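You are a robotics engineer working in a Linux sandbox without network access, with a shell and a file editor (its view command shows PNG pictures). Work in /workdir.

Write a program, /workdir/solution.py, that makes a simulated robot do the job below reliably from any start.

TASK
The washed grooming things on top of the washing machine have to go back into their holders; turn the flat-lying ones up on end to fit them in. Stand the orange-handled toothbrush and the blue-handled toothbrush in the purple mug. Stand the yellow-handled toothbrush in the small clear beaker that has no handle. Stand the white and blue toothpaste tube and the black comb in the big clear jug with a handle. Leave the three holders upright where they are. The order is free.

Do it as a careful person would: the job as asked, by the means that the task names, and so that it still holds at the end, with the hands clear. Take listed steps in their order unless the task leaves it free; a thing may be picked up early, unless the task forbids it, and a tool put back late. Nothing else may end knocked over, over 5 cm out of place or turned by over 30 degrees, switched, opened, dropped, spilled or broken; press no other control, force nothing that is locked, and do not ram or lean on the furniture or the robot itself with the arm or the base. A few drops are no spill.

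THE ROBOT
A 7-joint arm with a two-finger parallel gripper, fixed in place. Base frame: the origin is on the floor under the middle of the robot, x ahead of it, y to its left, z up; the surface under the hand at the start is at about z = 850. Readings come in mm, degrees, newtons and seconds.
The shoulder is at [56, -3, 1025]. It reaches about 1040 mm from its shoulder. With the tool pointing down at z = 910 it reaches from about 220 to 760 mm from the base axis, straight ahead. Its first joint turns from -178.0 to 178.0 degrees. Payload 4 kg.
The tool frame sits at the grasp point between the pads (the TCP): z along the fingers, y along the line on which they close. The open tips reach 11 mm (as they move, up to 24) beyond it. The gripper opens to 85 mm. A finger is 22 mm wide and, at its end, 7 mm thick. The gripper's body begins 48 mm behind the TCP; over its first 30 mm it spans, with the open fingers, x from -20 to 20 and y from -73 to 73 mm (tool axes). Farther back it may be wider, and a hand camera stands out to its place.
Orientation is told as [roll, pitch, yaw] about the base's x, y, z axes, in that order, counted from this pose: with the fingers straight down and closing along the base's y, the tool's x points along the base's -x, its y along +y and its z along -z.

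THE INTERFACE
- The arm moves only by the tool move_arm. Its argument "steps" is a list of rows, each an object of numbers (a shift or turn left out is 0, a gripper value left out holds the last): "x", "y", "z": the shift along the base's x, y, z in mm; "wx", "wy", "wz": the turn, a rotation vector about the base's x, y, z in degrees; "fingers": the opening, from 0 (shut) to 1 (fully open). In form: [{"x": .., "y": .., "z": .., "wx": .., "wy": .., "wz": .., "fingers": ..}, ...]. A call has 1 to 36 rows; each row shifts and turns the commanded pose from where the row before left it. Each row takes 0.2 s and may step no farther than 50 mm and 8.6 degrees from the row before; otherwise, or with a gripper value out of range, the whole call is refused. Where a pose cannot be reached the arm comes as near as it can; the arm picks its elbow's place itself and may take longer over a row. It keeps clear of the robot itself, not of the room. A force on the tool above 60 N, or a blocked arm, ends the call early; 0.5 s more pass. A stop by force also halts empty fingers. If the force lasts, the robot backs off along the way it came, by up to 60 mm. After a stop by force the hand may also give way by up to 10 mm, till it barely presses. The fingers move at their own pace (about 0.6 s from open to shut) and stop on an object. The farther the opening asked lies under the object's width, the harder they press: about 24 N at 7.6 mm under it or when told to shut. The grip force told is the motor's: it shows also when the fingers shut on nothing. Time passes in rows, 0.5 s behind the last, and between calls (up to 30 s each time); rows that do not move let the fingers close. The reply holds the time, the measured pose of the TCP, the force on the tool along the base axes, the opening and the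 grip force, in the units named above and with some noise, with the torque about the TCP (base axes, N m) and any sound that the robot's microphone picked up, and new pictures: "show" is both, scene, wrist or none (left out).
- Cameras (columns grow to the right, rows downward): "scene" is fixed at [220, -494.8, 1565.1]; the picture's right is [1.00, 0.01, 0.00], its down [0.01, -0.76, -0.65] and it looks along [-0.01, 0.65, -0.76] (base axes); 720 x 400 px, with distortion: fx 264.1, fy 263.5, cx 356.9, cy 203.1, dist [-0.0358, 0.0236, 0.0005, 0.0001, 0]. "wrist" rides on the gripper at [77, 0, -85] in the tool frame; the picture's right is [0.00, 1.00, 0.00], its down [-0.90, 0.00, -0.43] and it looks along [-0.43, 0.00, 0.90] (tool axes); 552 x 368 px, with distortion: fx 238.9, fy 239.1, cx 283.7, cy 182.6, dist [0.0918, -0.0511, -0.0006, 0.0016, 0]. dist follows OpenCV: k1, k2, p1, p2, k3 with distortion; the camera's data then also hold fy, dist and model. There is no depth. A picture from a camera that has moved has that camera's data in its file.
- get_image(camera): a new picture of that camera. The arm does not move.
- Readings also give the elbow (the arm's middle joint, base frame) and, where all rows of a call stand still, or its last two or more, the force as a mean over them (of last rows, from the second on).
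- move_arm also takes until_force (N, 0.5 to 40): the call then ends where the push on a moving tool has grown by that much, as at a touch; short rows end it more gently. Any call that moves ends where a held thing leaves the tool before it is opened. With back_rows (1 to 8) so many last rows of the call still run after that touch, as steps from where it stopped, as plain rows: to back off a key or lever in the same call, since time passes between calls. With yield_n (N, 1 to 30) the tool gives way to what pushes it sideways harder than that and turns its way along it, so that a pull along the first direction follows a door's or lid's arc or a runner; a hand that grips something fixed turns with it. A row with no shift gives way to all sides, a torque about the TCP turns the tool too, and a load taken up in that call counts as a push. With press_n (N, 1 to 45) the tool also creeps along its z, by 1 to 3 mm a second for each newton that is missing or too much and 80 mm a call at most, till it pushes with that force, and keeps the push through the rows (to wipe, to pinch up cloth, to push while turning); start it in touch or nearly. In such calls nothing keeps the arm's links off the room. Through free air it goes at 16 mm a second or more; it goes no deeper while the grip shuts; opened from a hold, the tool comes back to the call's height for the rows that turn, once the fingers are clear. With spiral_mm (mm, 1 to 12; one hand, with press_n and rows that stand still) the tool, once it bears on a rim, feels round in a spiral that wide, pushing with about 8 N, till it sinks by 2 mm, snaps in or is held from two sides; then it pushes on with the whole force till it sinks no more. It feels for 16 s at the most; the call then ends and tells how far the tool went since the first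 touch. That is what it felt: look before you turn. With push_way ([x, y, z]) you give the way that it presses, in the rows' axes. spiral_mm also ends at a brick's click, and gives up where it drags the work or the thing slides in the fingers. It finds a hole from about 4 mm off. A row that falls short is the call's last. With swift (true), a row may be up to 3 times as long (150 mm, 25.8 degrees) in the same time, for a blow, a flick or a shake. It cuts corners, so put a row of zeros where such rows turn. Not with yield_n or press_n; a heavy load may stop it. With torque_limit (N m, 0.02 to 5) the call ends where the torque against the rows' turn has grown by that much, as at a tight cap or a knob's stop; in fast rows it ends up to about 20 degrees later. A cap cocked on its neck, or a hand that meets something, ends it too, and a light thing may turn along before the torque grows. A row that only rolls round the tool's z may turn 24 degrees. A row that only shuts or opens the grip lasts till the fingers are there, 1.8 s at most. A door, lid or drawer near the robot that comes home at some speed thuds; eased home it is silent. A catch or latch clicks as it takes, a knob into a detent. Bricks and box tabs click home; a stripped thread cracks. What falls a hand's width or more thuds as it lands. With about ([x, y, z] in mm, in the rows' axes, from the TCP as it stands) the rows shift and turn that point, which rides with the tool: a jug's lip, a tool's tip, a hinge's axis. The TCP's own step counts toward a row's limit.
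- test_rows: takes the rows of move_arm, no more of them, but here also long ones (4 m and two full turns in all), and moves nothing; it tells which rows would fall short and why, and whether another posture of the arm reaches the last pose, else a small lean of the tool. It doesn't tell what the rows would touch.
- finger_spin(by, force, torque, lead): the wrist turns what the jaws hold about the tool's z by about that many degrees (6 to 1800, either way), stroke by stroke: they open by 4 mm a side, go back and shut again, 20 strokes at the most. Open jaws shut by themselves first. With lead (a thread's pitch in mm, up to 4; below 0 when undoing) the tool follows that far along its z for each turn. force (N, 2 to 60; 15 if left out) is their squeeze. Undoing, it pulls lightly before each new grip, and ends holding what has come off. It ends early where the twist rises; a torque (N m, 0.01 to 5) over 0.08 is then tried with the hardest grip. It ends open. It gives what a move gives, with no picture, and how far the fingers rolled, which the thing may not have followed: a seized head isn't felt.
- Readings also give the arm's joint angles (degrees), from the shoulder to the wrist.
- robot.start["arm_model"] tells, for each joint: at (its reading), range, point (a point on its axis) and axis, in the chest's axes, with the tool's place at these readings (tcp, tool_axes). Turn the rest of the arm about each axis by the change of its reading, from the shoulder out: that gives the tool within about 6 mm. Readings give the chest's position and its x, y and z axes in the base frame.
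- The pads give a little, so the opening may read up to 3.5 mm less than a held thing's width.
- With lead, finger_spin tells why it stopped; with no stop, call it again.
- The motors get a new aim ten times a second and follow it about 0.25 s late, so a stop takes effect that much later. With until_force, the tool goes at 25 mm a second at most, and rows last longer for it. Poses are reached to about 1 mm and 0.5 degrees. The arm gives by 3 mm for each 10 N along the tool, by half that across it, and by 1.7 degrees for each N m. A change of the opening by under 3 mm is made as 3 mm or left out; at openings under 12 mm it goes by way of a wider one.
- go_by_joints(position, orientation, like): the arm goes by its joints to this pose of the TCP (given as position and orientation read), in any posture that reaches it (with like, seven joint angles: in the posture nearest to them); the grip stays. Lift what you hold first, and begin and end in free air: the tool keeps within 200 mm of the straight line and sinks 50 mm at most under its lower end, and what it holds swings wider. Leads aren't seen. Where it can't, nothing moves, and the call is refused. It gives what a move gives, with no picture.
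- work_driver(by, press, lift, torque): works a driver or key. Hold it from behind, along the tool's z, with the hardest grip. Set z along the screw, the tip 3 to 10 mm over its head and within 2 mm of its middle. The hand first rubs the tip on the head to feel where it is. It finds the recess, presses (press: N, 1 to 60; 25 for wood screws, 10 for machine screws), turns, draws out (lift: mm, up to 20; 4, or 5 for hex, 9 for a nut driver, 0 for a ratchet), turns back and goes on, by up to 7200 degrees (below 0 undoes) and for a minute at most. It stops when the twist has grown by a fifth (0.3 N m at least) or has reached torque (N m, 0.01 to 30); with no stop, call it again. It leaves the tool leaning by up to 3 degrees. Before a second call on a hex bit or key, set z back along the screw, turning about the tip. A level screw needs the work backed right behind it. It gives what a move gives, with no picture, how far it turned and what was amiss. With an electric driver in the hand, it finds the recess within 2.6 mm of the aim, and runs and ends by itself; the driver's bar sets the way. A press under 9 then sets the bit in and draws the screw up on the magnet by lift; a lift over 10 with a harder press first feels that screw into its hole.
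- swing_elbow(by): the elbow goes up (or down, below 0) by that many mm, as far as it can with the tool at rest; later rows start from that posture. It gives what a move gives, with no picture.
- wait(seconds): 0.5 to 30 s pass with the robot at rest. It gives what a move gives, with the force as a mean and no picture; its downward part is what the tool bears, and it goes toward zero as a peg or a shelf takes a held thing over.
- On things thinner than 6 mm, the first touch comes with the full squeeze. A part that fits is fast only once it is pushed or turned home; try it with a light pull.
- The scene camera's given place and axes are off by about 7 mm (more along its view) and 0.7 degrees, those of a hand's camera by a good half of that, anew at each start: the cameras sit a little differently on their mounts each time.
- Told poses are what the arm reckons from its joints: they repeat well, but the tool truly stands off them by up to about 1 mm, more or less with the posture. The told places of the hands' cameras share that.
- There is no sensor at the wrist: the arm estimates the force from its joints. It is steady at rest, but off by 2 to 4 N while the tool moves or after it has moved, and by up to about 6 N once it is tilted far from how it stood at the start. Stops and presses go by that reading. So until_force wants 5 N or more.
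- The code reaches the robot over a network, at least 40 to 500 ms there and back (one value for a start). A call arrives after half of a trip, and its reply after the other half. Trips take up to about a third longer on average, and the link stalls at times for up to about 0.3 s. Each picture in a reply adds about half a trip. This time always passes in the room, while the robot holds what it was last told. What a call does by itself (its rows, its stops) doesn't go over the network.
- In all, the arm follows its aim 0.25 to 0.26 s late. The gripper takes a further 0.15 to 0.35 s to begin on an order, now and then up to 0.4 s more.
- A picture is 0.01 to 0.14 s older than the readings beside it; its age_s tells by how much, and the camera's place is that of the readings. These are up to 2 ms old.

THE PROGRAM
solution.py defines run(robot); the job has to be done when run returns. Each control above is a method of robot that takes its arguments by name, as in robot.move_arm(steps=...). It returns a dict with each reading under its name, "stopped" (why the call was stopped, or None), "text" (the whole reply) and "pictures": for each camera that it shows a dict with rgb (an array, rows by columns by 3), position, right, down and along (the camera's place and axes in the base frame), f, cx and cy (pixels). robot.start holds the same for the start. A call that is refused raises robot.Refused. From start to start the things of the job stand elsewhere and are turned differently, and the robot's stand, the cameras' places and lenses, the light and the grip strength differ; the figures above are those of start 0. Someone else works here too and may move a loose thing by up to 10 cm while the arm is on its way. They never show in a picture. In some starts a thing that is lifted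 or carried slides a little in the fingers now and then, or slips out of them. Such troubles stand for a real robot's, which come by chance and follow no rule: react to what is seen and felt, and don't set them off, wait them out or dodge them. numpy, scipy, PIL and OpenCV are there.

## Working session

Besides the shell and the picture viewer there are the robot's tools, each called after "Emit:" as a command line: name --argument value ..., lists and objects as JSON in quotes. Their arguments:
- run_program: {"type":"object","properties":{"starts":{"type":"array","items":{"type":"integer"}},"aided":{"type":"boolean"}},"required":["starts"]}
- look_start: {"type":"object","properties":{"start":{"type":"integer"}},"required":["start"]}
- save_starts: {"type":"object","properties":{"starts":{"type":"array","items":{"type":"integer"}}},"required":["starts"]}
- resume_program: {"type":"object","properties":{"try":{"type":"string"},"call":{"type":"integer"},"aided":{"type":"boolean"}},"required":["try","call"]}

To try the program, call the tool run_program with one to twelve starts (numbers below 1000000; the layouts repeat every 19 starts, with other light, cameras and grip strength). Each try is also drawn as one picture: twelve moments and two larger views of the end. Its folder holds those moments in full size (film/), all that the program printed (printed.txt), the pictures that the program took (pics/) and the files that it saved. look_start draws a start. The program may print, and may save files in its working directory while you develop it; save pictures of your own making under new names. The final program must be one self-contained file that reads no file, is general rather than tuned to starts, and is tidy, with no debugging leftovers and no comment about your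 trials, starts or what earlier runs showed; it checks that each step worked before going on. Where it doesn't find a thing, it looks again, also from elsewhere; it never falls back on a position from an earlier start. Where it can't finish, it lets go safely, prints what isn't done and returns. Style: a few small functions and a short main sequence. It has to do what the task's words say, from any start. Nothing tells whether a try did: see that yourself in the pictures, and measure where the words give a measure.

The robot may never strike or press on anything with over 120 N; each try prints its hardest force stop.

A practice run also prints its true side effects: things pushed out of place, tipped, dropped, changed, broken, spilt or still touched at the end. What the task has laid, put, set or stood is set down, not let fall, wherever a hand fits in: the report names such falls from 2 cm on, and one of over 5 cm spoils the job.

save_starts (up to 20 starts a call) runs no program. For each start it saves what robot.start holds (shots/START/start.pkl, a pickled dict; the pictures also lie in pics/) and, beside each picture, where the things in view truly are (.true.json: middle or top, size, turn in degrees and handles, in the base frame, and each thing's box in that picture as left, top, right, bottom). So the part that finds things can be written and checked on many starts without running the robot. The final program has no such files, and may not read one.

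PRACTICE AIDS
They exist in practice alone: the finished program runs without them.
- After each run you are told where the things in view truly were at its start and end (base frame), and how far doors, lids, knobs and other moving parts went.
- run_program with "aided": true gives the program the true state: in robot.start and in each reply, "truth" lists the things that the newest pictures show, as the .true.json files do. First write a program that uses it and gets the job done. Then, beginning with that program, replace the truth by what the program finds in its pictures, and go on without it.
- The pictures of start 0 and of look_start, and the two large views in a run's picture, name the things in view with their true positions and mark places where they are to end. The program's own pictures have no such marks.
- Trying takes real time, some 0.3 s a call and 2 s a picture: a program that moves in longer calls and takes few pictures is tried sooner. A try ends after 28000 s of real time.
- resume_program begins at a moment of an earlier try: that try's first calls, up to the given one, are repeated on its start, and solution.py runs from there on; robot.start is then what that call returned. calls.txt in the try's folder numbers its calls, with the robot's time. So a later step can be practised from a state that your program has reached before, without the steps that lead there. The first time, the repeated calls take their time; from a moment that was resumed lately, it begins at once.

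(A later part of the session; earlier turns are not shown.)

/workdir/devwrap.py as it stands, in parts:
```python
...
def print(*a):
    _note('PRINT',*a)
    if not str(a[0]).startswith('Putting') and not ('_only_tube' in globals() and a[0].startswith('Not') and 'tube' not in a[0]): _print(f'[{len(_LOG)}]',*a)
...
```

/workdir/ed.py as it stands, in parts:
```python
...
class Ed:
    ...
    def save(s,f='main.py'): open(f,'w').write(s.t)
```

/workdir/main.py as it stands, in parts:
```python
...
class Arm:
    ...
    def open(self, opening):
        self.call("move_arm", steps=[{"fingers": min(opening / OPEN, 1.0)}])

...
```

```bash
cd /workdir && sed -n 1,420p main.py
```

```text
"""Stand the toothbrushes, the toothpaste tube and the comb in their holders on the washing machine.

Everything is found with the hand camera, by fitting simple models to its pictures. Each thing is taken near its
upper end, turned up on end, lowered to its holder's floor and let go there, and a close look checks the result.
After any setback the hand is cleared and the top is surveyed anew.

Lengths are in mm and angles in degrees. Poses are 4 x 4 matrices, or stacks of them.
"""
from contextlib import suppress
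from dataclasses import dataclass

import cv2
import numpy as np
from scipy.ndimage import distance_transform_edt, map_coordinates
from scipy.optimize import least_squares
from scipy.spatial.transform import Rotation

TOP = 850.0                                 # height of the washing machine's top
TOP_SIZE = np.array([535.0, 596.0])         # its depth and width
FLOOR = 4.0                                 # thickness of a holder's bottom
SHOULDER = np.array([58.0, 0.0, 1025.0])
UPPER_ARM, FOREARM, HAND = 421.0, 314.0, 310.0
CAMERA = np.array([77.0, 0.0, -85.0])       # in the tool frame
PINCH = np.array([-3.0, 0.0, 18.0])         # where a thing sits between the pads, in the tool frame
OPEN = 85.0
SPREAD = 16.0                               # how far the fingers part to let go
PLAIN = 0.5                                 # the fit from which a thing needs no closer look
UP = np.array([0.0, 0.0, 1.0])


class Setback(Exception):
    """A step did not work out."""


# ---------------------------------------------------------------- geometry

def turn(axes, *degrees):
    angles = np.stack(np.broadcast_arrays(*degrees), -1)
    rotations = Rotation.from_euler(axes, angles.reshape(-1, len(axes)), degrees=True)
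    return rotations.as_matrix().reshape(angles.shape[:-1] + (3, 3))


def toward(degrees):
    return np.stack([np.cos(np.radians(degrees)), np.sin(np.radians(degrees)), np.zeros_like(degrees)], -1)


def bearing(vector):
    return np.degrees(np.arctan2(vector[..., 1], vector[..., 0]))


def length(vector):
    return np.linalg.norm(vector, axis=-1)


def grid(*axes):
    return np.stack(np.meshgrid(*axes, indexing="ij"), -1).reshape(-1, len(axes)).astype(float)


def disc(radius, step):
    offsets = grid(*[np.arange(-(radius // step), radius // step + 1) * step] * 2)
    return offsets[length(offsets) <= radius]


def frame(rotation=np.eye(3), origin=(0.0, 0.0, 0.0)):
    pose = np.zeros(np.broadcast_shapes(rotation.shape[:-2], np.shape(origin)[:-1]) + (4, 4))
    pose[..., :3, :3], pose[..., :3, 3], pose[..., 3, 3] = rotation, origin, 1
    return pose


def shift(offset):
    return frame(origin=offset)


def place(pose):
    return pose[..., :3, 3]


def placed(pose, points):
    return np.asarray(points) @ np.swapaxes(pose[..., :3, :3], -1, -2) + pose[..., None, :3, 3]


def raised(pose, height):
    return shift(np.multiply.outer(height, UP)) @ pose


def on_top(xy):
    return np.c_[xy[:, :2], np.full(len(xy), TOP)]


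def flat_poses(p):
    """Poses on the top, from rows of x, y and yaw."""
    return frame(turn("z", p[:, 2]), on_top(p))


def around(pose, radius, step):
    return place(pose)[:2] + disc(radius, step)


def lean_of(pose):
    return np.degrees(np.arccos(np.clip(pose[2, 2], -1, 1)))


def close(a, b, mm, degrees):
    angle = np.degrees(Rotation.from_matrix(a[:3, :3] @ b[:3, :3].T).magnitude())
    return length(place(a) - place(b)) < mm and angle < degrees


def facing(yaw, tilt):
    """The hand's axes. The camera is on the side away from the yaw; a tilt below 0 swings it under the hand."""
    return turn("ZY", yaw, np.add(tilt, 180))


def twist(pose):
    """How far the hand is turned clockwise from facing away from the base. The last joint cannot pass 0 or 360."""
    return (bearing(place(pose)) + 90 - bearing(pose[..., :3, 1])) % 360


def stance(pose):
    """Place, yaw and tilt of a hand pose."""
    tilt = np.degrees(np.arctan2(pose[..., 2, 0], -pose[..., 2, 2]))
    return np.concatenate([place(pose), np.stack([bearing(place(pose)) - twist(pose), tilt], -1)], -1)


def best_fit(score, seeds, steps, keep=12):
    """The parameters with the best score, and that score: the best seeds are refined in ever smaller steps."""
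    values = np.concatenate([score(part) for part in np.array_split(seeds, len(seeds) // 2000 + 1)])
    best = seeds[np.argsort(-values)[:keep]]
    moves = grid(*[[0, -step, step] if step else [0] for step in steps])
    for scale in 0.7 ** np.arange(7):
        tries = best[:, None] + moves * scale
        values = score(tries.reshape(-1, len(steps))).reshape(len(best), -1)
        best = tries[np.arange(len(best)), values.argmax(1)]
    return best[values.max(1).argmax()], values.max()


# ---------------------------------------------------------------- pictures

def ramp(value, low, high):
    return np.clip((value - low) / (high - low), 0, 1)


def tool_pose(reply):
    return frame(turn("xyz", *reply["orientation"]) @ facing(0, 0), reply["position"])


def tip_reach(opening):
    """How far the fingertips stand beyond the TCP."""
    return np.interp(opening, [0, 30, 45, 65, 85], [24, 23.7, 22, 18, 11])


def colour_layers(rgb):
    """How well each pixel fits each colour, from 0 to 1, after balancing on the white top."""
    rgb = rgb.astype(np.float32) + 1
    grey = rgb.mean(2)
    white = (np.ptp(rgb, axis=2) < 0.3 * grey) & (grey >= np.percentile(grey, 70))
    rgb = cv2.GaussianBlur(rgb / np.median(rgb[white], axis=0), (0, 0), 0.8)
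    grey = rgb.mean(2)
    r, g, b = np.moveaxis(rgb / (rgb.max(2, keepdims=True) + 0.1), 2, 0)
    return {"grey": grey,
            "light": ramp(grey, 0.65, 1.15),
            "black": ramp(rgb.max(2), 0.8, 0.3),
            "orange": ramp(np.minimum(r - g, 0.7 * (r - b)), 0.08, 0.45),
            "yellow": ramp(g - b - np.abs(r - g), 0.05, 0.55),
            "blue": ramp(b - r, 0.05, 0.55),
            "purple": ramp(np.minimum(r, b) - g, 0.03, 0.2)}


class View:
    """A picture of the hand camera, with its place and its colour layers."""

    def __init__(self, reply, mount):
        self.camera, self.tool, self.opening = reply["pictures"]["wrist"], tool_pose(reply), reply["width"]
        self.layers = colour_layers(self.camera["rgb"])
        self.set_mount(mount)

    def set_mount(self, mount):
        """Shift and roll the camera from its told place."""
        axes = np.array([self.camera[name] for name in ("right", "down", "along")]).T
        self.eye, self.axes = self.camera["position"] + axes @ mount[:3], axes @ turn("z", mount[3])
        tips = grid([11], [-self.opening / 2, self.opening / 2], [tip_reach(self.opening)])
        self.tips = self.project(placed(self.tool, tips))

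    def project(self, points):
        x, y, z = np.moveaxis((points - self.eye) @ self.axes, -1, 0)
        x, y = np.clip(x / np.maximum(z, 1), -1.4, 1.4), np.clip(y / np.maximum(z, 1), -1, 1)
        k1, k2, p1, p2 = self.camera["dist"][:4]
        r2 = x * x + y * y
        gain = 1 + k1 * r2 + k2 * r2 * r2
        u = x * gain + 2 * p1 * x * y + p2 * (r2 + 2 * x * x)
        v = y * gain + 2 * p2 * x * y + p1 * (r2 + 2 * y * y)
        return np.stack([u * self.camera["f"] + self.camera["cx"], v * self.camera["fy"] + self.camera["cy"]], -1)

    def shows(self, pixels):
        """Which pixels lie in the picture and are not covered by the fingers."""
        u, v = np.moveaxis(pixels, -1, 0)
        rows, columns = self.layers["grey"].shape
        (left, row), (right, _) = self.tips
        beside_fingers = (v < row) | ((u > left + 8) & (u < right - 8) & (v < row + 100))
        return beside_fingers & (u > 2) & (u < columns - 3) & (v > 2) & (v < rows - 3)

    def read(self, layer, pixels):
        return map_coordinates(self.layers[layer], [pixels[..., 1], pixels[..., 0]], order=1)


def calibrate(views):
    """The camera's offset on its mount, from the outline of the open fingertips."""
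    view, y = views[0], views[0].opening / 2
    grey = np.max([v.camera["rgb"] for v in views], 0).mean(2)
    grey = cv2.resize(grey, None, fx=3, fy=3, interpolation=cv2.INTER_CUBIC)
    dark = grey < 0.55 * np.percentile(grey[len(grey) // 2:], 70)
    gap = (distance_transform_edt(~dark) - distance_transform_edt(dark) + dark - 0.5) / 3
    edges = [([7, y + 1.5, 11], [7, y + 5, 11]), ([0, y, 11], [-8, y, 11]), ([-12, y, 0], [-12, y, -22])]
    outline = np.vstack([np.linspace(a, b, 6) * [1, side, 1] for a, b in edges for side in (1, -1)])

    def misfit(mount):
        view.set_mount(mount)
        return map_coordinates(gap, view.project(placed(view.tool, outline)).T[::-1] * 3 + 1, order=1)

    limit = np.array([18, 18, 18, 2])
    fits = [least_squares(misfit, seed, bounds=(-limit, limit), loss="soft_l1", f_scale=0.5)
            for seed in grid([-4, 4], [-4, 4], [-4, 4], [0])]
    return min(fits, key=lambda fit: fit.cost).x


# ---------------------------------------------------------------- models

@dataclass
class Mark:
    """Points of a thing that should (weight above 0) or should not show a colour."""
    layer: str
    weight: float
    points: np.ndarray
    normals: np.ndarray = None

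    def above(self, height):
        kept = self.points[:, 2] > height
        return Mark(self.layer, self.weight, self.points[kept], None if self.normals is None else self.normals[kept])


@dataclass(eq=False)
class Holder:
    """A cup with the radii of its base and rim. Its frame stands on the top, with x toward any handle."""
    name: str
    base: float
    rim: float
    height: float
    least_fit: float        # the fit from which it counts as seen
    purple: bool = False
    handle: np.ndarray = None
    pose: np.ndarray = None
    views: list = None      # the last close pictures of it

    @property
    def body(self):
        rings = [(self.rim, self.height - 2), ((self.rim + self.base) / 2, self.height / 2), (self.base, FLOOR)]
        wall = np.vstack([(radius - 1) * toward(np.arange(0, 360, 10)) + z * UP for radius, z in rings])
        return np.vstack([balls(wall, 2)] + ([] if self.handle is None else [balls(self.handle, 8)]))


@dataclass(eq=False)
class Thing:
    """A grooming thing. Its frame has the origin at its foot, z along it and y across its broad side."""
    name: str
    holder: Holder
    marks: list
    body: np.ndarray
    middle: float           # how far from its foot the part is by which it is found
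    girth: float            # the height of its foot when it lies
    rests: list             # its lean when it lies, and 0 if it can also stand
    least_fit: float        # the fit from which it counts as seen on the top
    faint_fit: float        # the fit that will do where it is partly hidden, in a holder or in the hand
    grip_at: float          # how far from its foot it is taken when it lies
    grip_tilt: float
    width: float
    lean: float             # how it should lean when it is let go
    reversible: bool = False
    soft: bool = False
    pose: np.ndarray = None
    views: list = None      # the pictures in which it was found
    stowed: bool = False
    tries: int = 0
    grasps: tuple = ()      # where the hand has gone for it before


@dataclass
class Grip:
    hand: np.ndarray
    held: np.ndarray        # the thing's pose in the tool frame
    opening: float          # the opening to come with
    cost: float
    makeshift: bool = False  # good only for setting the thing down in a better way


def balls(centres, radius):
    """Bodies are sets of balls: rows of x, y, z and radius."""
    return np.c_[centres, np.broadcast_to(radius, len(centres))]


def brush(colour, holder):
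    handle, neck = np.linspace(12, 88, 8), np.linspace(106, 140, 5)
    marks = [Mark(colour, 0.7, grid([0], [-2, 2], handle)), Mark(colour, -0.7, grid([0], [-9, 9], handle)),
             Mark(colour, 0.3, grid([0], [0], [3, 6, 93, 96])), Mark(colour, -0.3, grid([0], [0], [-5, -2, 100, 103])),
             Mark("light", 0.3, grid([0], [0], neck)), Mark("light", -0.3, grid([0], [-8, 8], neck)),
             Mark("blue", 0.5, grid([0], [-8, 0, 8], [162, 171, 180]))]
    axis = grid([0], [0], np.linspace(5, 177, 22))
    body = balls(axis, np.interp(axis[:, 2], [100, 145, 165], [5.5, 4, 10]))
    return Thing(f"{colour} toothbrush", holder, marks, body, middle=50, girth=6, rests=[90],
                 least_fit=0.5, faint_fit=0.4, grip_at=126, grip_tilt=30, width=10, lean=15)


def comb(holder):
    along, across = np.linspace(8, 152, 14), [-12, -4, 4, 12]
    marks = [Mark("black", 0.3, grid([0], [-6, 6], along)), Mark("black", -0.3, grid([0], [-24, 24], along)),
             Mark("black", 0.4, grid([0], [-14, 14], along)), Mark("black", -0.4, grid([0], [-18, 18], along)),
             Mark("black", 0.3, grid([0], across, [2, 5, 155, 158])),
             Mark("black", -0.3, grid([0], across, [-5, -2, 162, 165]))]
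    body = balls(grid([0], [-13, 0, 13], np.linspace(3, 157, 16)), 3)
    return Thing("comb", holder, marks, body, middle=80, girth=2.5, rests=[90],
                 least_fit=0.33, faint_fit=0.26, grip_at=140, grip_tilt=40, width=32, lean=6, reversible=True)


def tube(holder):
    def section(z):
        share = ramp(z, 20, 158)
        return 15.7 - 14.7 * share ** 1.7, 15.5 + 9 * share

    def on_faces(weight, *patches):
        angle, z = np.vstack([grid(*patch) for patch in patches]).T
        (x, y, _), (depth, breadth) = toward(angle).T, section(z)
        points, normals = np.c_[x * depth, y * breadth, z], np.c_[x * breadth, y * depth, 0.1 * x * breadth]
        normals /= length(normals)[:, None]
        return Mark("blue", weight, np.r_[points, points * [-1, -1, 1]], np.r_[normals, normals * [-1, -1, 1]])

    band, name, stripe = [-52, -35, -12, 12, 35, 52], np.linspace(80, 124, 6), np.linspace(56, 141, 7)
    marks = [on_faces(0.6, (band, [25, 43])), on_faces(-0.6, (band, [16, 51.5]), ([-81, 81], [26.5, 41.5])),
             on_faces(0.7, ([-36, -14], name), ([37], stripe)),
             on_faces(-0.7, ([-56, 3, 22, 54], name), ([-36, -14, 10], [69, 135, 150]))]
    centres = grid([0], [-1, 0, 1], np.linspace(17, 155, 13))
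    depth, breadth = section(centres[:, 2])
    centres[:, 1] *= breadth - depth
    return Thing("toothpaste tube", holder, marks, balls(centres, depth + 1), middle=35, girth=18, rests=[95, 0],
                 least_fit=0.32, faint_fit=0.05, grip_at=130, grip_tilt=30, width=42, lean=0, soft=True)


def hand_body(opening):
    y, tip = opening / 2, tip_reach(opening)
    finger = np.array([[6, y + 3, tip - 5, 5], [-6, y + 3, tip - 5, 5], [6, y + 4, tip - 15, 6], [-6, y + 4, tip - 15, 6],
                       [0, y + 6, tip - 28, 12], [0, y + 16, tip - 46, 16], [0, 0.6 * y + 12, -45, 21],
                       [0, 0.5 * y + 36, -52, 18], [0, 0.25 * y + 46, -75, 19], [0, 18, -90, 32], [55, 25, -148, 27]])
    middle = [[83, 0, -98, 22], [55, 0, -110, 22], [-42, 0, -110, 24], [0, 0, -120, 44], [0, 0, -170, 48], [0, 0, -220, 48]]
    return np.vstack([finger, finger * [1, -1, 1, 1], middle])


def moved(body, pose):
    return balls(placed(pose, body[:, :3]), body[:, 3])


class Scene:
    """The top, the holders and the things, as far as they have been found."""

    def __init__(self, top):
        handle = np.array([[54, 0, 116], [64, 0, 113], [75, 0, 109], [84, 0, 100], [87, 0, 88],
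                           [87, 0, 76], [86, 0, 64], [80, 0, 52], [68, 0, 45], [55, 0, 41]])
        mug = Holder("mug", 30, 37, 88, least_fit=0.7, purple=True)
        jug = Holder("jug", 40, 46.5, 125, least_fit=0.25, handle=handle)
        beaker = Holder("beaker", 26.5, 32.5, 85, least_fit=0.235)
        self.holders = [mug, jug, beaker]
        self.things = [tube(jug), comb(jug), brush("blue", mug), brush("orange", mug), brush("yellow", beaker)]
        self.top, self.surveys = top, 0
        self.clutter = np.zeros((0, 4))     # a body for whatever else stands on the top

    def found(self):
        return [item for item in self.holders + self.things if item.pose is not None]

    def neighbours(self, thing):
        """The other things that belong in the same holder."""
        return [other for other in self.things if other.holder is thing.holder and other is not thing]

    def obstacles(self, but=None):
        return np.vstack([self.clutter] + [moved(item.body, item.pose) for item in self.found() if item is not but])

    def edge_gap(self, points):
        """How far the points lie inside the top's edges."""
        return (TOP_SIZE / 2 - abs(((points - place(self.top)) @ self.top[:3, :3])[..., :2])).min(-1)

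    def free_places(self, item, spot, radius):
        """The places on the top around a spot that nothing but the item is known to take up."""
        places, taken, needed = around(spot, radius, 5), [], item.base if isinstance(item, Holder) else 12
        places = places[self.edge_gap(on_top(places)) > needed / 2]
        for other in self.found():
            if other is not item and isinstance(other, Holder):
                taken.append([*place(other.pose), other.rim])
            elif other is not item and not other.stowed:
                taken.extend(moved(other.body, other.pose))
        for x, y, _, size in taken:
            places = places[length(places - [x, y]) > size + needed]
        return np.vstack([place(spot)[:2], places])

    def ceiling(self):
        """The height above which the hand and its load are clear of everything."""
        return max((self.obstacles() @ [0, 0, 1, 1]).max(initial=0), TOP + 125) + 25

    def low_ceiling(self, load):
        """The height above which only the obstacles are in the way, with room left for small unknown things."""
        lost = [item for item in self.holders + self.things if item.pose is None and item is not load]
        return self.ceiling() if lost else TOP + 50

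    def hazard(self, points):
        """How bad it would be to lose a load over these points: worst near the top's edges and what stands on it."""
        gaps = [self.edge_gap(points), length(points[..., None, :2] - self.clutter[:, :2]).min(-1, initial=500)]
        gaps += [length((points - place(holder.pose))[..., :2]) - holder.rim
                 for holder in self.holders if holder.pose is not None]
        return np.exp(-np.array(gaps) / 70).sum(0)


# ---------------------------------------------------------------- finding

def pooled(readings):
    """The mean of (values, seen) pairs over the views; it falls where little is seen."""
    total = sum((values * seen).sum(-1) for values, seen in readings)
```

```bash
cd /workdir && python3 - <<'E'
from PIL import Image, ImageDraw
import json,glob
d='runs/031_start58/'
names=['03_109s','04_144s','05_186s','06_234s','07_298s','08_372s']
ims=[Image.open(d+'film/'+n+'.png') for n in names]
print(ims[0].size)
W,H=ims[0].size
box=(int(W*.42),int(H*.25),int(W*.85),int(H*.75))
out=Image.new('RGB',(3*600,2*400))
for i,(n,im) in enumerate(zip(names,ims)):
    c=im.crop(box).resize((600,400),Image.LANCZOS); ImageDraw.Draw(c).text((5,5),n,fill=(255,0,0)); out.paste(c,((i%3)*600,(i//3)*400))
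out.save('v58a.png')
E
sed -n 420,800p main.py
```

```text
(640, 400)
    total = sum((values * seen).sum(-1) for values, seen in readings)
    count = sum(seen.sum(-1) for _, seen in readings)
    return total / (count + 0.25 * readings[0][1].shape[-1])


def likeness(marks, poses, views):
    """For each pose, how well the views show these marks there."""
    score = 0
    for mark in marks:
        points, readings = placed(poses, mark.points), []
        for view in views:
            pixels = view.project(points)
            seen = view.shows(pixels)
            if mark.normals is not None:
                rays = (view.eye - points) @ poses[..., :3, :3]
                square_on = ramp((rays * mark.normals).sum(-1) / length(rays), 0.05, 0.5)
                seen = seen * square_on / (square_on.mean(-1, keepdims=True) + 0.05)
            readings.append((view.read(mark.layer, pixels), seen))
        score = score + mark.weight * pooled(readings)
    return score


def locate_top(views):
    """The pose of the washing machine's top, which is lighter than what lies around it, and how well it fits."""
    def side(angle, margin):
        across, along = np.roll(TOP_SIZE, angle // 90) / 2
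        return grid([across + margin], np.linspace(-0.92, 0.92, 14) * along, [0]) @ turn("z", angle).T

    marks = [Mark("light", weight, side(angle, -15 * weight)) for angle in range(0, 360, 90) for weight in (1, -1)]
    azimuth, radius, skew = grid(np.arange(-100, 101, 2), np.arange(450, 801, 20), np.arange(-20, 21, 4)).T
    seeds = np.c_[radius[:, None] * toward(azimuth)[:, :2], azimuth + skew]
    params, fit = best_fit(lambda p: likeness(marks, flat_poses(p), views), seeds, [8, 8, 2])
    return flat_poses(params[None])[0], fit


def line_reading(view, points, tangents, bright=False):
    """Along a curve in space: how clearly the view shows an edge, or a bright line, on it."""
    pixels = view.project(points)
    along = view.project(points + tangents) - pixels
    along *= 2.2 / (length(along)[..., None] + 1e-6)
    left, right = (view.read("grey", pixels + along[..., ::-1] * side) for side in ([1, -1], [-1, 1]))
    step = np.abs(left - right)
    if bright:
        value = (view.read("grey", pixels) - (left + right) / 2) / (0.012 + 0.3 * step)
    else:
        value = (step - np.abs(view.read("grey", pixels + along) - view.read("grey", pixels - along))) / (0.04 + 0.7 * step)
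    return np.tanh(value), view.shows(pixels)


def holder_likeness(holder, places, views):
    """For each place on the top, how well the views show the holder's rim, sides, foot and colour there."""
    rims, outlines, tints = [], [], []
    around, share, places = np.arange(0, 360, 10.0), np.linspace(0.1, 0.9, 7)[:, None], places[:, None]
    for view in views:
        rim = places + holder.rim * toward(around) + holder.height * UP
        rims.append(line_reading(view, rim, toward(around + 90), bright=not holder.purple))
        front = bearing(view.eye - places)
        radius_at_eye = holder.base + (holder.rim - holder.base) * (view.eye[2] - TOP) / holder.height
        spread = np.degrees(np.arccos(np.clip(radius_at_eye / length((view.eye - places)[..., :2]), 0, 1)))
        arc = front + spread * np.linspace(-0.9, 0.9, 7)
        points, tangents = [places + holder.base * toward(arc)], [toward(arc + 90)]
        for side in (toward(front + spread), toward(front - spread)):
            wall = side * (holder.rim - holder.base) + holder.height * UP
            points.append(places + holder.base * side + wall * share)
            tangents.append(np.repeat(wall / 50, len(share), 1))
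        value, seen = line_reading(view, np.hstack(points), np.hstack(tangents))
        outlines.append((value, seen * (spread > 30)))
        inside = view.project(places + 0.8 * holder.base * toward(around[::4]) + 0.6 * holder.height * UP)
        tints.append((view.read("purple", inside), view.shows(inside)))
    return 0.7 * pooled(rims) + 0.5 * pooled(outlines) + (0.6 if holder.purple else -1) * pooled(tints)


def locate_holder(holder, views, places):
    """The holder's likeliest pose at these places, and how well it fits."""
    xy, fit = best_fit(lambda p: holder_likeness(holder, on_top(p), views), places, [2.5, 2.5])
    return shift([*xy, TOP]), fit


def locate_handle(holder, views):
    """The holder's pose, turned to where the views show both edges of its handle."""
    poses = frame(turn("z", np.arange(0, 360, 4.0)), place(holder.pose))
    points, readings = placed(poses, holder.handle), []
    tangents = np.gradient(points, axis=1) / 10
    for view in views:
        across = np.cross(tangents, points - view.eye)
        readings += [line_reading(view, points + side * across / length(across)[..., None], tangents) for side in (-5, 5)]
    return poses[pooled(readings).argmax()]


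def resting_poses(thing, p):
    """Poses with the thing's foot on the top, from rows of x and y of its middle, yaw, lean and roll."""
    axes, height = turn("ZYZ", *p[:, 2:].T), thing.girth * np.sin(np.radians(p[:, 3]))
    return frame(axes, on_top(p[:, :2] - thing.middle * axes[:, :2, 2]) + np.outer(height, UP))


def locate_loose(thing, views, places, leans, trust=0.0):
    """The thing's likeliest pose at these places on the top, and how well it fits. The first place gains the trust."""
    def score(p):
        return likeness(thing.marks, resting_poses(thing, p), views) - trust * ramp(length(p[:, :2] - places[0]), 2, 12)

    def fit(lean):
        middle = (placed(resting_poses(thing, np.array([[0, 0, 0, lean, 0]])), [thing.middle * UP]) - TOP * UP)[0]
        blob = [Mark(thing.marks[0].layer, 1, middle + grid([-3, 0, 3], [-3, 0, 3], [0])),
                Mark(thing.marks[0].layer, -1.5, middle + 45 * toward(np.arange(0, 360, 30)))]
        promise = likeness(blob, shift(on_top(places)), views) + 10 * trust * (length(places - places[0]) < 12)
        propped = np.abs(np.subtract(thing.rests, lean)).min() > 1
        turns = grid(range(0, 360, 15), [lean], range(0, 180, 30) if propped else [0])
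        seeds = np.vstack([np.c_[np.tile(spot, (len(turns), 1)), turns] for spot in places[np.argsort(-promise)[:600]]])
        return best_fit(score, seeds, [4, 4, 6, 5 * propped, 12 * propped], keep=10 if propped else 30)

    params, value = max(map(fit, leans), key=lambda found: found[1])
    return resting_poses(thing, params[None])[0], value


def locate_propped(thing, views, places):
    """The thing's likeliest pose when it leans on something, and how well that fits the worst view."""
    pose, _ = locate_loose(thing, views, places, range(16, 80, 15))
    return pose, min(likeness(thing.marks, pose, [view]) for view in views)


def locate_stowed(thing, views):
    """The thing's likeliest pose in its holder, and how well it fits. Only its upper part shows there."""
    holder, marks = thing.holder, [mark.above(70) for mark in thing.marks if mark.points[:, 2].max() > 70]

    def poses(p):
        foot = np.c_[p[:, :2], np.full(len(p), FLOOR)]
        axis = np.c_[p[:, 2:4], np.full(len(p), holder.height)] - foot
        lean = np.degrees(np.arccos(axis[:, 2] / length(axis)))
        return shift(place(holder.pose)) @ frame(turn("ZYZ", bearing(axis), lean, p[:, 4] - bearing(axis)), foot)

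    def score(p):
        outside = ramp(length(p[:, :2]) - holder.base, -4, 20) + ramp(length(p[:, 2:4]) - holder.rim, -4, 20)
        return likeness(marks, poses(p), views) - outside

    seeds = np.array([[*foot, *crossing, roll] for foot in disc(holder.base - 4, 11)
                      for crossing in disc(holder.rim - 4, 7) for roll in range(0, 180, 30)])
    params, value = best_fit(score, seeds, [6, 6, 4, 4, 15])
    return poses(params[None])[0], value


def locate_held(thing, held, view):
    """The thing's pose in the tool frame, after any slide or swing between the pads, and how well it fits.

    These are hard to tell apart, so a change counts only where it fits clearly better, all the more one against gravity.
    A soft thing that is held by its edges is narrower than it was.
    """
    narrowed = np.diag([1, view.opening / (thing.width + 3) if thing.soft and abs(held[1, 1]) > 0.7 else 1, 1, 1])

    def poses(p):
        return frame(turn("y", p[:, 1]), PINCH) @ frame(turn("z", p[:, 2]), -PINCH) @ held @ shift(np.outer(-p[:, 0], UP))

    def score(p):
        slide, swing = p[:, 0], p[:, 1]
        doubt = 0.06 * ramp(-swing, 0, 4) + 0.3 * (ramp(swing, 0, 6) + ramp(-slide, 3, 9)) + abs(p) @ [0.002, 0.001, 0.01]
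        return likeness(thing.marks, view.tool @ poses(p) @ narrowed, [view]) - doubt

    params, fit = best_fit(score, grid(np.arange(-9, 46, 3), np.arange(-75, 10, 3), [-4, -2, 0, 2, 4]), [2, 2, 1])
    return poses(params[None])[0], fit


def locate_clutter(scene, views):
    """A body for the places that are dark in every view although no holder or thing is known to be there."""
    places = on_top(around(scene.top, 400, 10)) + 20 * UP
    places = places[scene.edge_gap(places) > 30]
    pixels = [view.project(places) for view in views]
    light = np.array([np.where(view.shows(at), view.read("light", at), -1) for view, at in zip(views, pixels)])
    places = places[(light.max(0) < 0.05) & ((light >= 0).sum(0) > 1)]
    for item in scene.found():
        x, y, z, radius = moved(item.body, item.pose).T
        places = places[(np.hypot(places[:, :1] - x, places[:, 1:2] - y) > radius + 12 + (z - TOP) / 3).all(1)]
    return balls(places + 5 * UP, 15)


def locate(item, views, places):
    return locate_holder(item, views, places) if isinstance(item, Holder) else locate_loose(item, views, places, item.rests)


# ---------------------------------------------------------------- planning

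def clearance(body, poses, obstacles):
    """The body's least gap to the obstacles, at each pose and on the way straight up from it."""
    x, y, z = np.moveaxis(placed(poses, body[:, :3]), -1, 0).astype(np.float32)
    gaps = np.full(x.shape, 60, np.float32)
    for ox, oy, oz, radius in obstacles.tolist():
        if x.min() - 60 < ox < x.max() + 60 and y.min() - 60 < oy < y.max() + 60:
            gaps = np.minimum(gaps, np.sqrt((x - ox) ** 2 + (y - oy) ** 2 + np.maximum(z - oz, 0) ** 2) - radius)
    return (gaps - body[:, 3]).min(-1)


def headroom(hands, opening):
    """How far the hand, all but its fingers, is above the top."""
    body = hand_body(opening)
    body = body[body[:, 2] < -40]
    return (placed(hands, body[:, :3])[..., 2] - body[:, 3]).min(-1) - TOP


def aloft(poses, body, ceiling, obstacles=()):
    """The poses, raised as far as it takes to have the body above the ceiling and above a cone over each obstacle."""
    x, y, z = np.moveaxis(placed(poses, body[:, :3]), -1, 0)
    for ox, oy, oz, radius in obstacles:
        ceiling = np.maximum(ceiling, oz + radius + 25 - 2 * np.maximum(np.hypot(x - ox, y - oy) - radius - 30, 0))
    return raised(poses, np.maximum((ceiling + body[:, 3] - z).max(-1), 0))


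def wrist(poses):
    """From the shoulder to the wrist."""
    return place(poses) - HAND * poses[..., :3, 2] - SHOULDER


def within_reach(poses):
    """The poses, shifted level to where the arm is long enough for them and its elbow need not lean back."""
    arm = wrist(poses)
    out, height = length(arm[..., :2]), arm[..., 2]
    least = np.sqrt(np.maximum((FOREARM + 45) ** 2 - (height - UPPER_ARM) ** 2, 0))
    most = np.sqrt(np.maximum((UPPER_ARM + FOREARM - 12) ** 2 - height ** 2, 0))
    return shift((np.clip(out, least, most) - out)[..., None] * toward(bearing(arm))) @ poses


def strain(poses):
    """A cost that rises steeply toward the ends of the arm's reach and of its wrist joints."""
    span = length(wrist(poses))
    forearm = np.arccos(np.clip((FOREARM ** 2 + span ** 2 - UPPER_ARM ** 2) / (2 * FOREARM * span), -1, 1))
    bend = np.degrees(np.arccos((wrist(poses) * poses[..., :3, 2]).sum(-1) / span) - forearm)
    elbow_room, outward = length(wrist(poses) - UPPER_ARM * UP) - FOREARM, abs(twist(poses) - 180)
    margins = [(UPPER_ARM + FOREARM - 15 - span) / 10, (span - 300) / 20, (elbow_room - 35) / 15,
               (114 - bend) / 3, (170 - outward) / 6]
    return np.exp(-np.array(margins)).sum(0) - 0.002 * outward


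def crowding(gap):
    return 3 * np.exp(-gap / 7)


def pinch(thing, pose, along, yaw, tilt, play, cost, makeshift=False):
    """The grip across a lying or leaning thing, with the fingertips reaching just under it or down to the top."""
    pose = frame(turn("ZY", bearing(pose[:3, 2]), lean_of(pose)), place(pose))
    spot = np.maximum(placed(pose, [16, 0, along])[0], [-np.inf, -np.inf, TOP + 1])
    hand = frame(facing(bearing(pose[:3, 2]) + yaw, tilt), spot) @ shift([11 * np.sign(tilt), 0, -tip_reach(thing.width)])
    return Grip(hand, np.linalg.inv(hand) @ pose, thing.width + play, cost, makeshift)


def grips_slanting(thing, pose):
    """Grips that slant back over the upper end of a lying or leaning thing, so that it can be turned up on end."""
    for pose in [pose] + [pose @ frame(turn("x", 180), 160 * UP)] * thing.reversible:
        for less, farther in grid(range(0, thing.grip_tilt, 10), [0, 7]):
            tilt = thing.grip_tilt - less + min(lean_of(pose) - 90, 0)
            yield pinch(thing, pose, thing.grip_at + farther, 0, tilt, 22, 0.03 * (less + farther))


def grips_makeshift(thing, pose):
    """Grips anywhere on a lying or leaning thing. The best are near its middle and slant back over its upper end."""
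    for along, yaw, tilt, play in grid([12, 35, 60, 75, 90, 105], [0, 180], range(-15, 61, 15), [10, 22]):
        angle = lean_of(pose) + (tilt if yaw else -tilt)
        if angle > (65 if yaw else 45):
            cost = 2 + 0.01 * abs(along - 80) + 0.01 * angle + (yaw > 0 or angle > 70 or along < angle + 10) + (play < 20)
            yield pinch(thing, pose, along, yaw, tilt, play, cost, makeshift=True)


def grips_standing(thing, pose):
    """Grips near the top of the standing tube, by its edges or else by its faces, which taper."""
    for quarter, skew, tilt in grid(range(4), range(-20, 21, 5), [-45, -55, -65]):
        turned = pose @ frame(turn("z", 90 * quarter + skew))
        hand = frame(facing(bearing(turned[:3, 0]), tilt), place(pose) + thing.grip_at * UP) @ shift([0, 0, -12])
        held = np.linalg.inv(hand) @ turned @ frame(turn("z", -90 * quarter))
        by_edges = quarter % 2 == 0
        yield Grip(hand, held, 78 if by_edges else 60, (0 if by_edges else 3) + (skew / 15) ** 2 + 0.02 * abs(tilt + 45))


def grips(thing, pose):
    """All ways to take the thing. A lying tube is too thin at its upper end, and has to be stood on its cap first."""
    if lean_of(pose) < 5:
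        return list(grips_standing(thing, pose))
    return list(grips_makeshift(thing, pose)) + ([] if 0 in thing.rests else list(grips_slanting(thing, pose)))


def trouble(scene, thing, hands, opening):
    """A cost for bringing the open hand down to these poses at the thing. It is huge where it would hit anything tall."""
    obstacles, body = scene.obstacles(but=thing), hand_body(opening)
    tall = obstacles[:, 2] > TOP + 30
    low_gap, tall_gap = clearance(body, hands, obstacles[~tall]), clearance(body, hands, obstacles[tall])
    cost = strain(hands) + strain(raised(hands, scene.ceiling() - TOP))
    return cost + crowding(np.minimum(low_gap, tall_gap)) + 100 * (tall_gap < 1)


def plan_grip(scene, thing, near):
    """The least troublesome grip. One near the given hand pose is favoured, and one that has not been tried yet."""
    def cost(grip):
        repeats = sum(np.exp(-length(place(grip.hand) - spot) / 15) for spot in thing.grasps)
        nearness = 0.3 * close(grip.hand, near, 200, 6) + 0.5 * close(grip.hand, near, 8, 6)
        return grip.cost + trouble(scene, thing, grip.hand, grip.opening) + repeats - nearness

    best = min(grips(thing, thing.pose), key=cost)
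    if cost(best) > 30:
        raise Setback("there is no room for the hand at it")
    return best


def setting_poses(thing, held, p):
    """Hand poses that set the held thing's foot on its holder's floor, by foot offset, yaw and lean."""
    slant = np.degrees(np.arctan2(-held[0, 2], -held[2, 2]))
    foot = place(thing.holder.pose) + np.c_[p[:, :2], FLOOR + 1 + thing.body[0, 3] * np.abs(np.sin(np.radians(p[:, 3])))]
    return frame(facing(p[:, 2], p[:, 3] - slant), foot) @ shift(-place(held))


def plan_setting(scene, thing, held, opening, now):
    """The hand pose in the holder that leaves the most room for the hand and the thing, with little turning from now."""
    holder, obstacles, ceiling = thing.holder, scene.obstacles(but=thing), scene.ceiling()
    load, hand = moved(thing.body, held), hand_body(opening)
    hand = np.vstack([hand, hand[-8:] - [0, 0, 35, 0]])
    more_to_come = not all(other.stowed for other in scene.neighbours(thing))
    room = holder.base - thing.body[0, 3] - 8

    def score(p):
        poses = setting_poses(thing, held, p)
        cost = strain(poses) + strain(aloft(poses, load, ceiling)) + ((p[:, 3] - thing.lean) / 20) ** 2
        cost += crowding(clearance(hand, poses, obstacles)) + crowding(2 * clearance(load, poses, obstacles))
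        cost += more_to_come * 0.05 * length(p[:, :2] - room * toward(p[:, 2])[:, :2])
        cost += 0.002 * abs(twist(poses) - twist(now))
        return -cost - 10 * ramp(length(p[:, :2]), room, room + 20)

    seeds = np.array([[*foot, yaw, thing.lean] for foot in disc(room, 6) for yaw in range(0, 360, 12)])
    return setting_poses(thing, held, best_fit(score, seeds, [3, 3, 5, 4], keep=3)[0][None])[0]


def plan_aside(scene, thing, grip):
    """The pose on the top, well away from edges and holders, in which to leave the held thing for a better grip."""
    def best(lean):
        spots = [[*xy, yaw, lean, 0] for xy in around(scene.top, 225, 25) for yaw in range(0, 360, 20)]
        poses = resting_poses(thing, np.array(spots))
        again = min(grips(thing, poses[0]), key=lambda option: option.cost)
        hands, next_hands = poses @ np.linalg.inv(grip.held), poses @ np.linalg.inv(again.held)
        cost = again.cost + trouble(scene, thing, hands, grip.opening) + 2 * trouble(scene, thing, next_hands, again.opening)
        cost += crowding(clearance(thing.body + [0, 0, 0, 10], poses, scene.obstacles()))
        cost += crowding(headroom(hands, grip.opening) - 10) + 0.002 * abs(twist(hands) - twist(grip.hand))
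        cost += 2 * scene.hazard(placed(poses, [[0, 0, 0], [0, 0, 160]])).mean(1)
        return poses[cost.argmin()], cost.min()

    return min(map(best, thing.rests), key=lambda option: option[1])[0]


def sighting(pose, angle, tilt, side):
    """Hand poses from which the camera sees a place on the top closely, to one side of the fingers and their load."""
    target, sight = place(pose) + 70 * UP, CAMERA + [-70, 0, 300] + np.multiply.outer(side, [0, 100, 0])
    return frame(facing(bearing(target) + angle, tilt), target) @ shift(-sight)


def viewpoint(pose, angle, now):
    """A sighting from above. The hand is turned by the angle from facing outward, to the side that it is on now."""
    side, tilts = 1 if twist(now) < 180 else -1, np.arange(-25, 6, 5)
    poses = sighting(pose, -side * angle, tilts, side)
    return poses[np.argmin(length(place(within_reach(poses)) - place(poses)) + tilts)]


def plan_halt(scene, thing, held, now, goal):
    """The low sighting of the holder at which to halt between two hand poses, for the shortest and least hazardous way."""
    def duration(a, b):
        change = stance(a) - stance(b)
        return np.maximum(length(change[:, :3]) / 28, length(change[:, 3:]) / 5.5)

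    poses = sighting(thing.holder.pose, *grid(range(-150, 151, 10), [-35, -45, -55], [-1, 1]).T)
    lifted = aloft(poses, np.vstack([hand_body(thing.width), moved(thing.body, held)]), TOP + 50, scene.obstacles())
    way = np.linspace(place(now @ held), place(poses @ held), 8)
    cost = duration(now, poses) * scene.hazard(way).mean(0) + 10 * scene.hazard(way[-1]) + duration(poses, goal)
    return lifted[np.argmin(cost + 10 * strain(lifted) + place(lifted)[:, 2] / 10 - place(poses)[:, 2] / 20)]


# ---------------------------------------------------------------- the arm

def straight(start, end, mm, degrees):
    """Hand poses from one pose to another, in steps of at most this size."""
    a, b = stance(start), stance(end)
    count = int(max(length((b - a)[:3]) / mm, length((b - a)[3:]) / degrees)) + 1
    steps = np.linspace(a, b, count + 1)[1:]
    return frame(facing(steps[:, 3], steps[:, 4]), steps[:, :3])


class Arm:
    def __init__(self, robot):
        self.robot, self.reply, self.mount = robot, robot.start, np.zeros(4)
        self.thing = None                   # what is in the hand
        self.grip = self.held = None        # how it was taken, and its pose in the tool frame as last seen
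```

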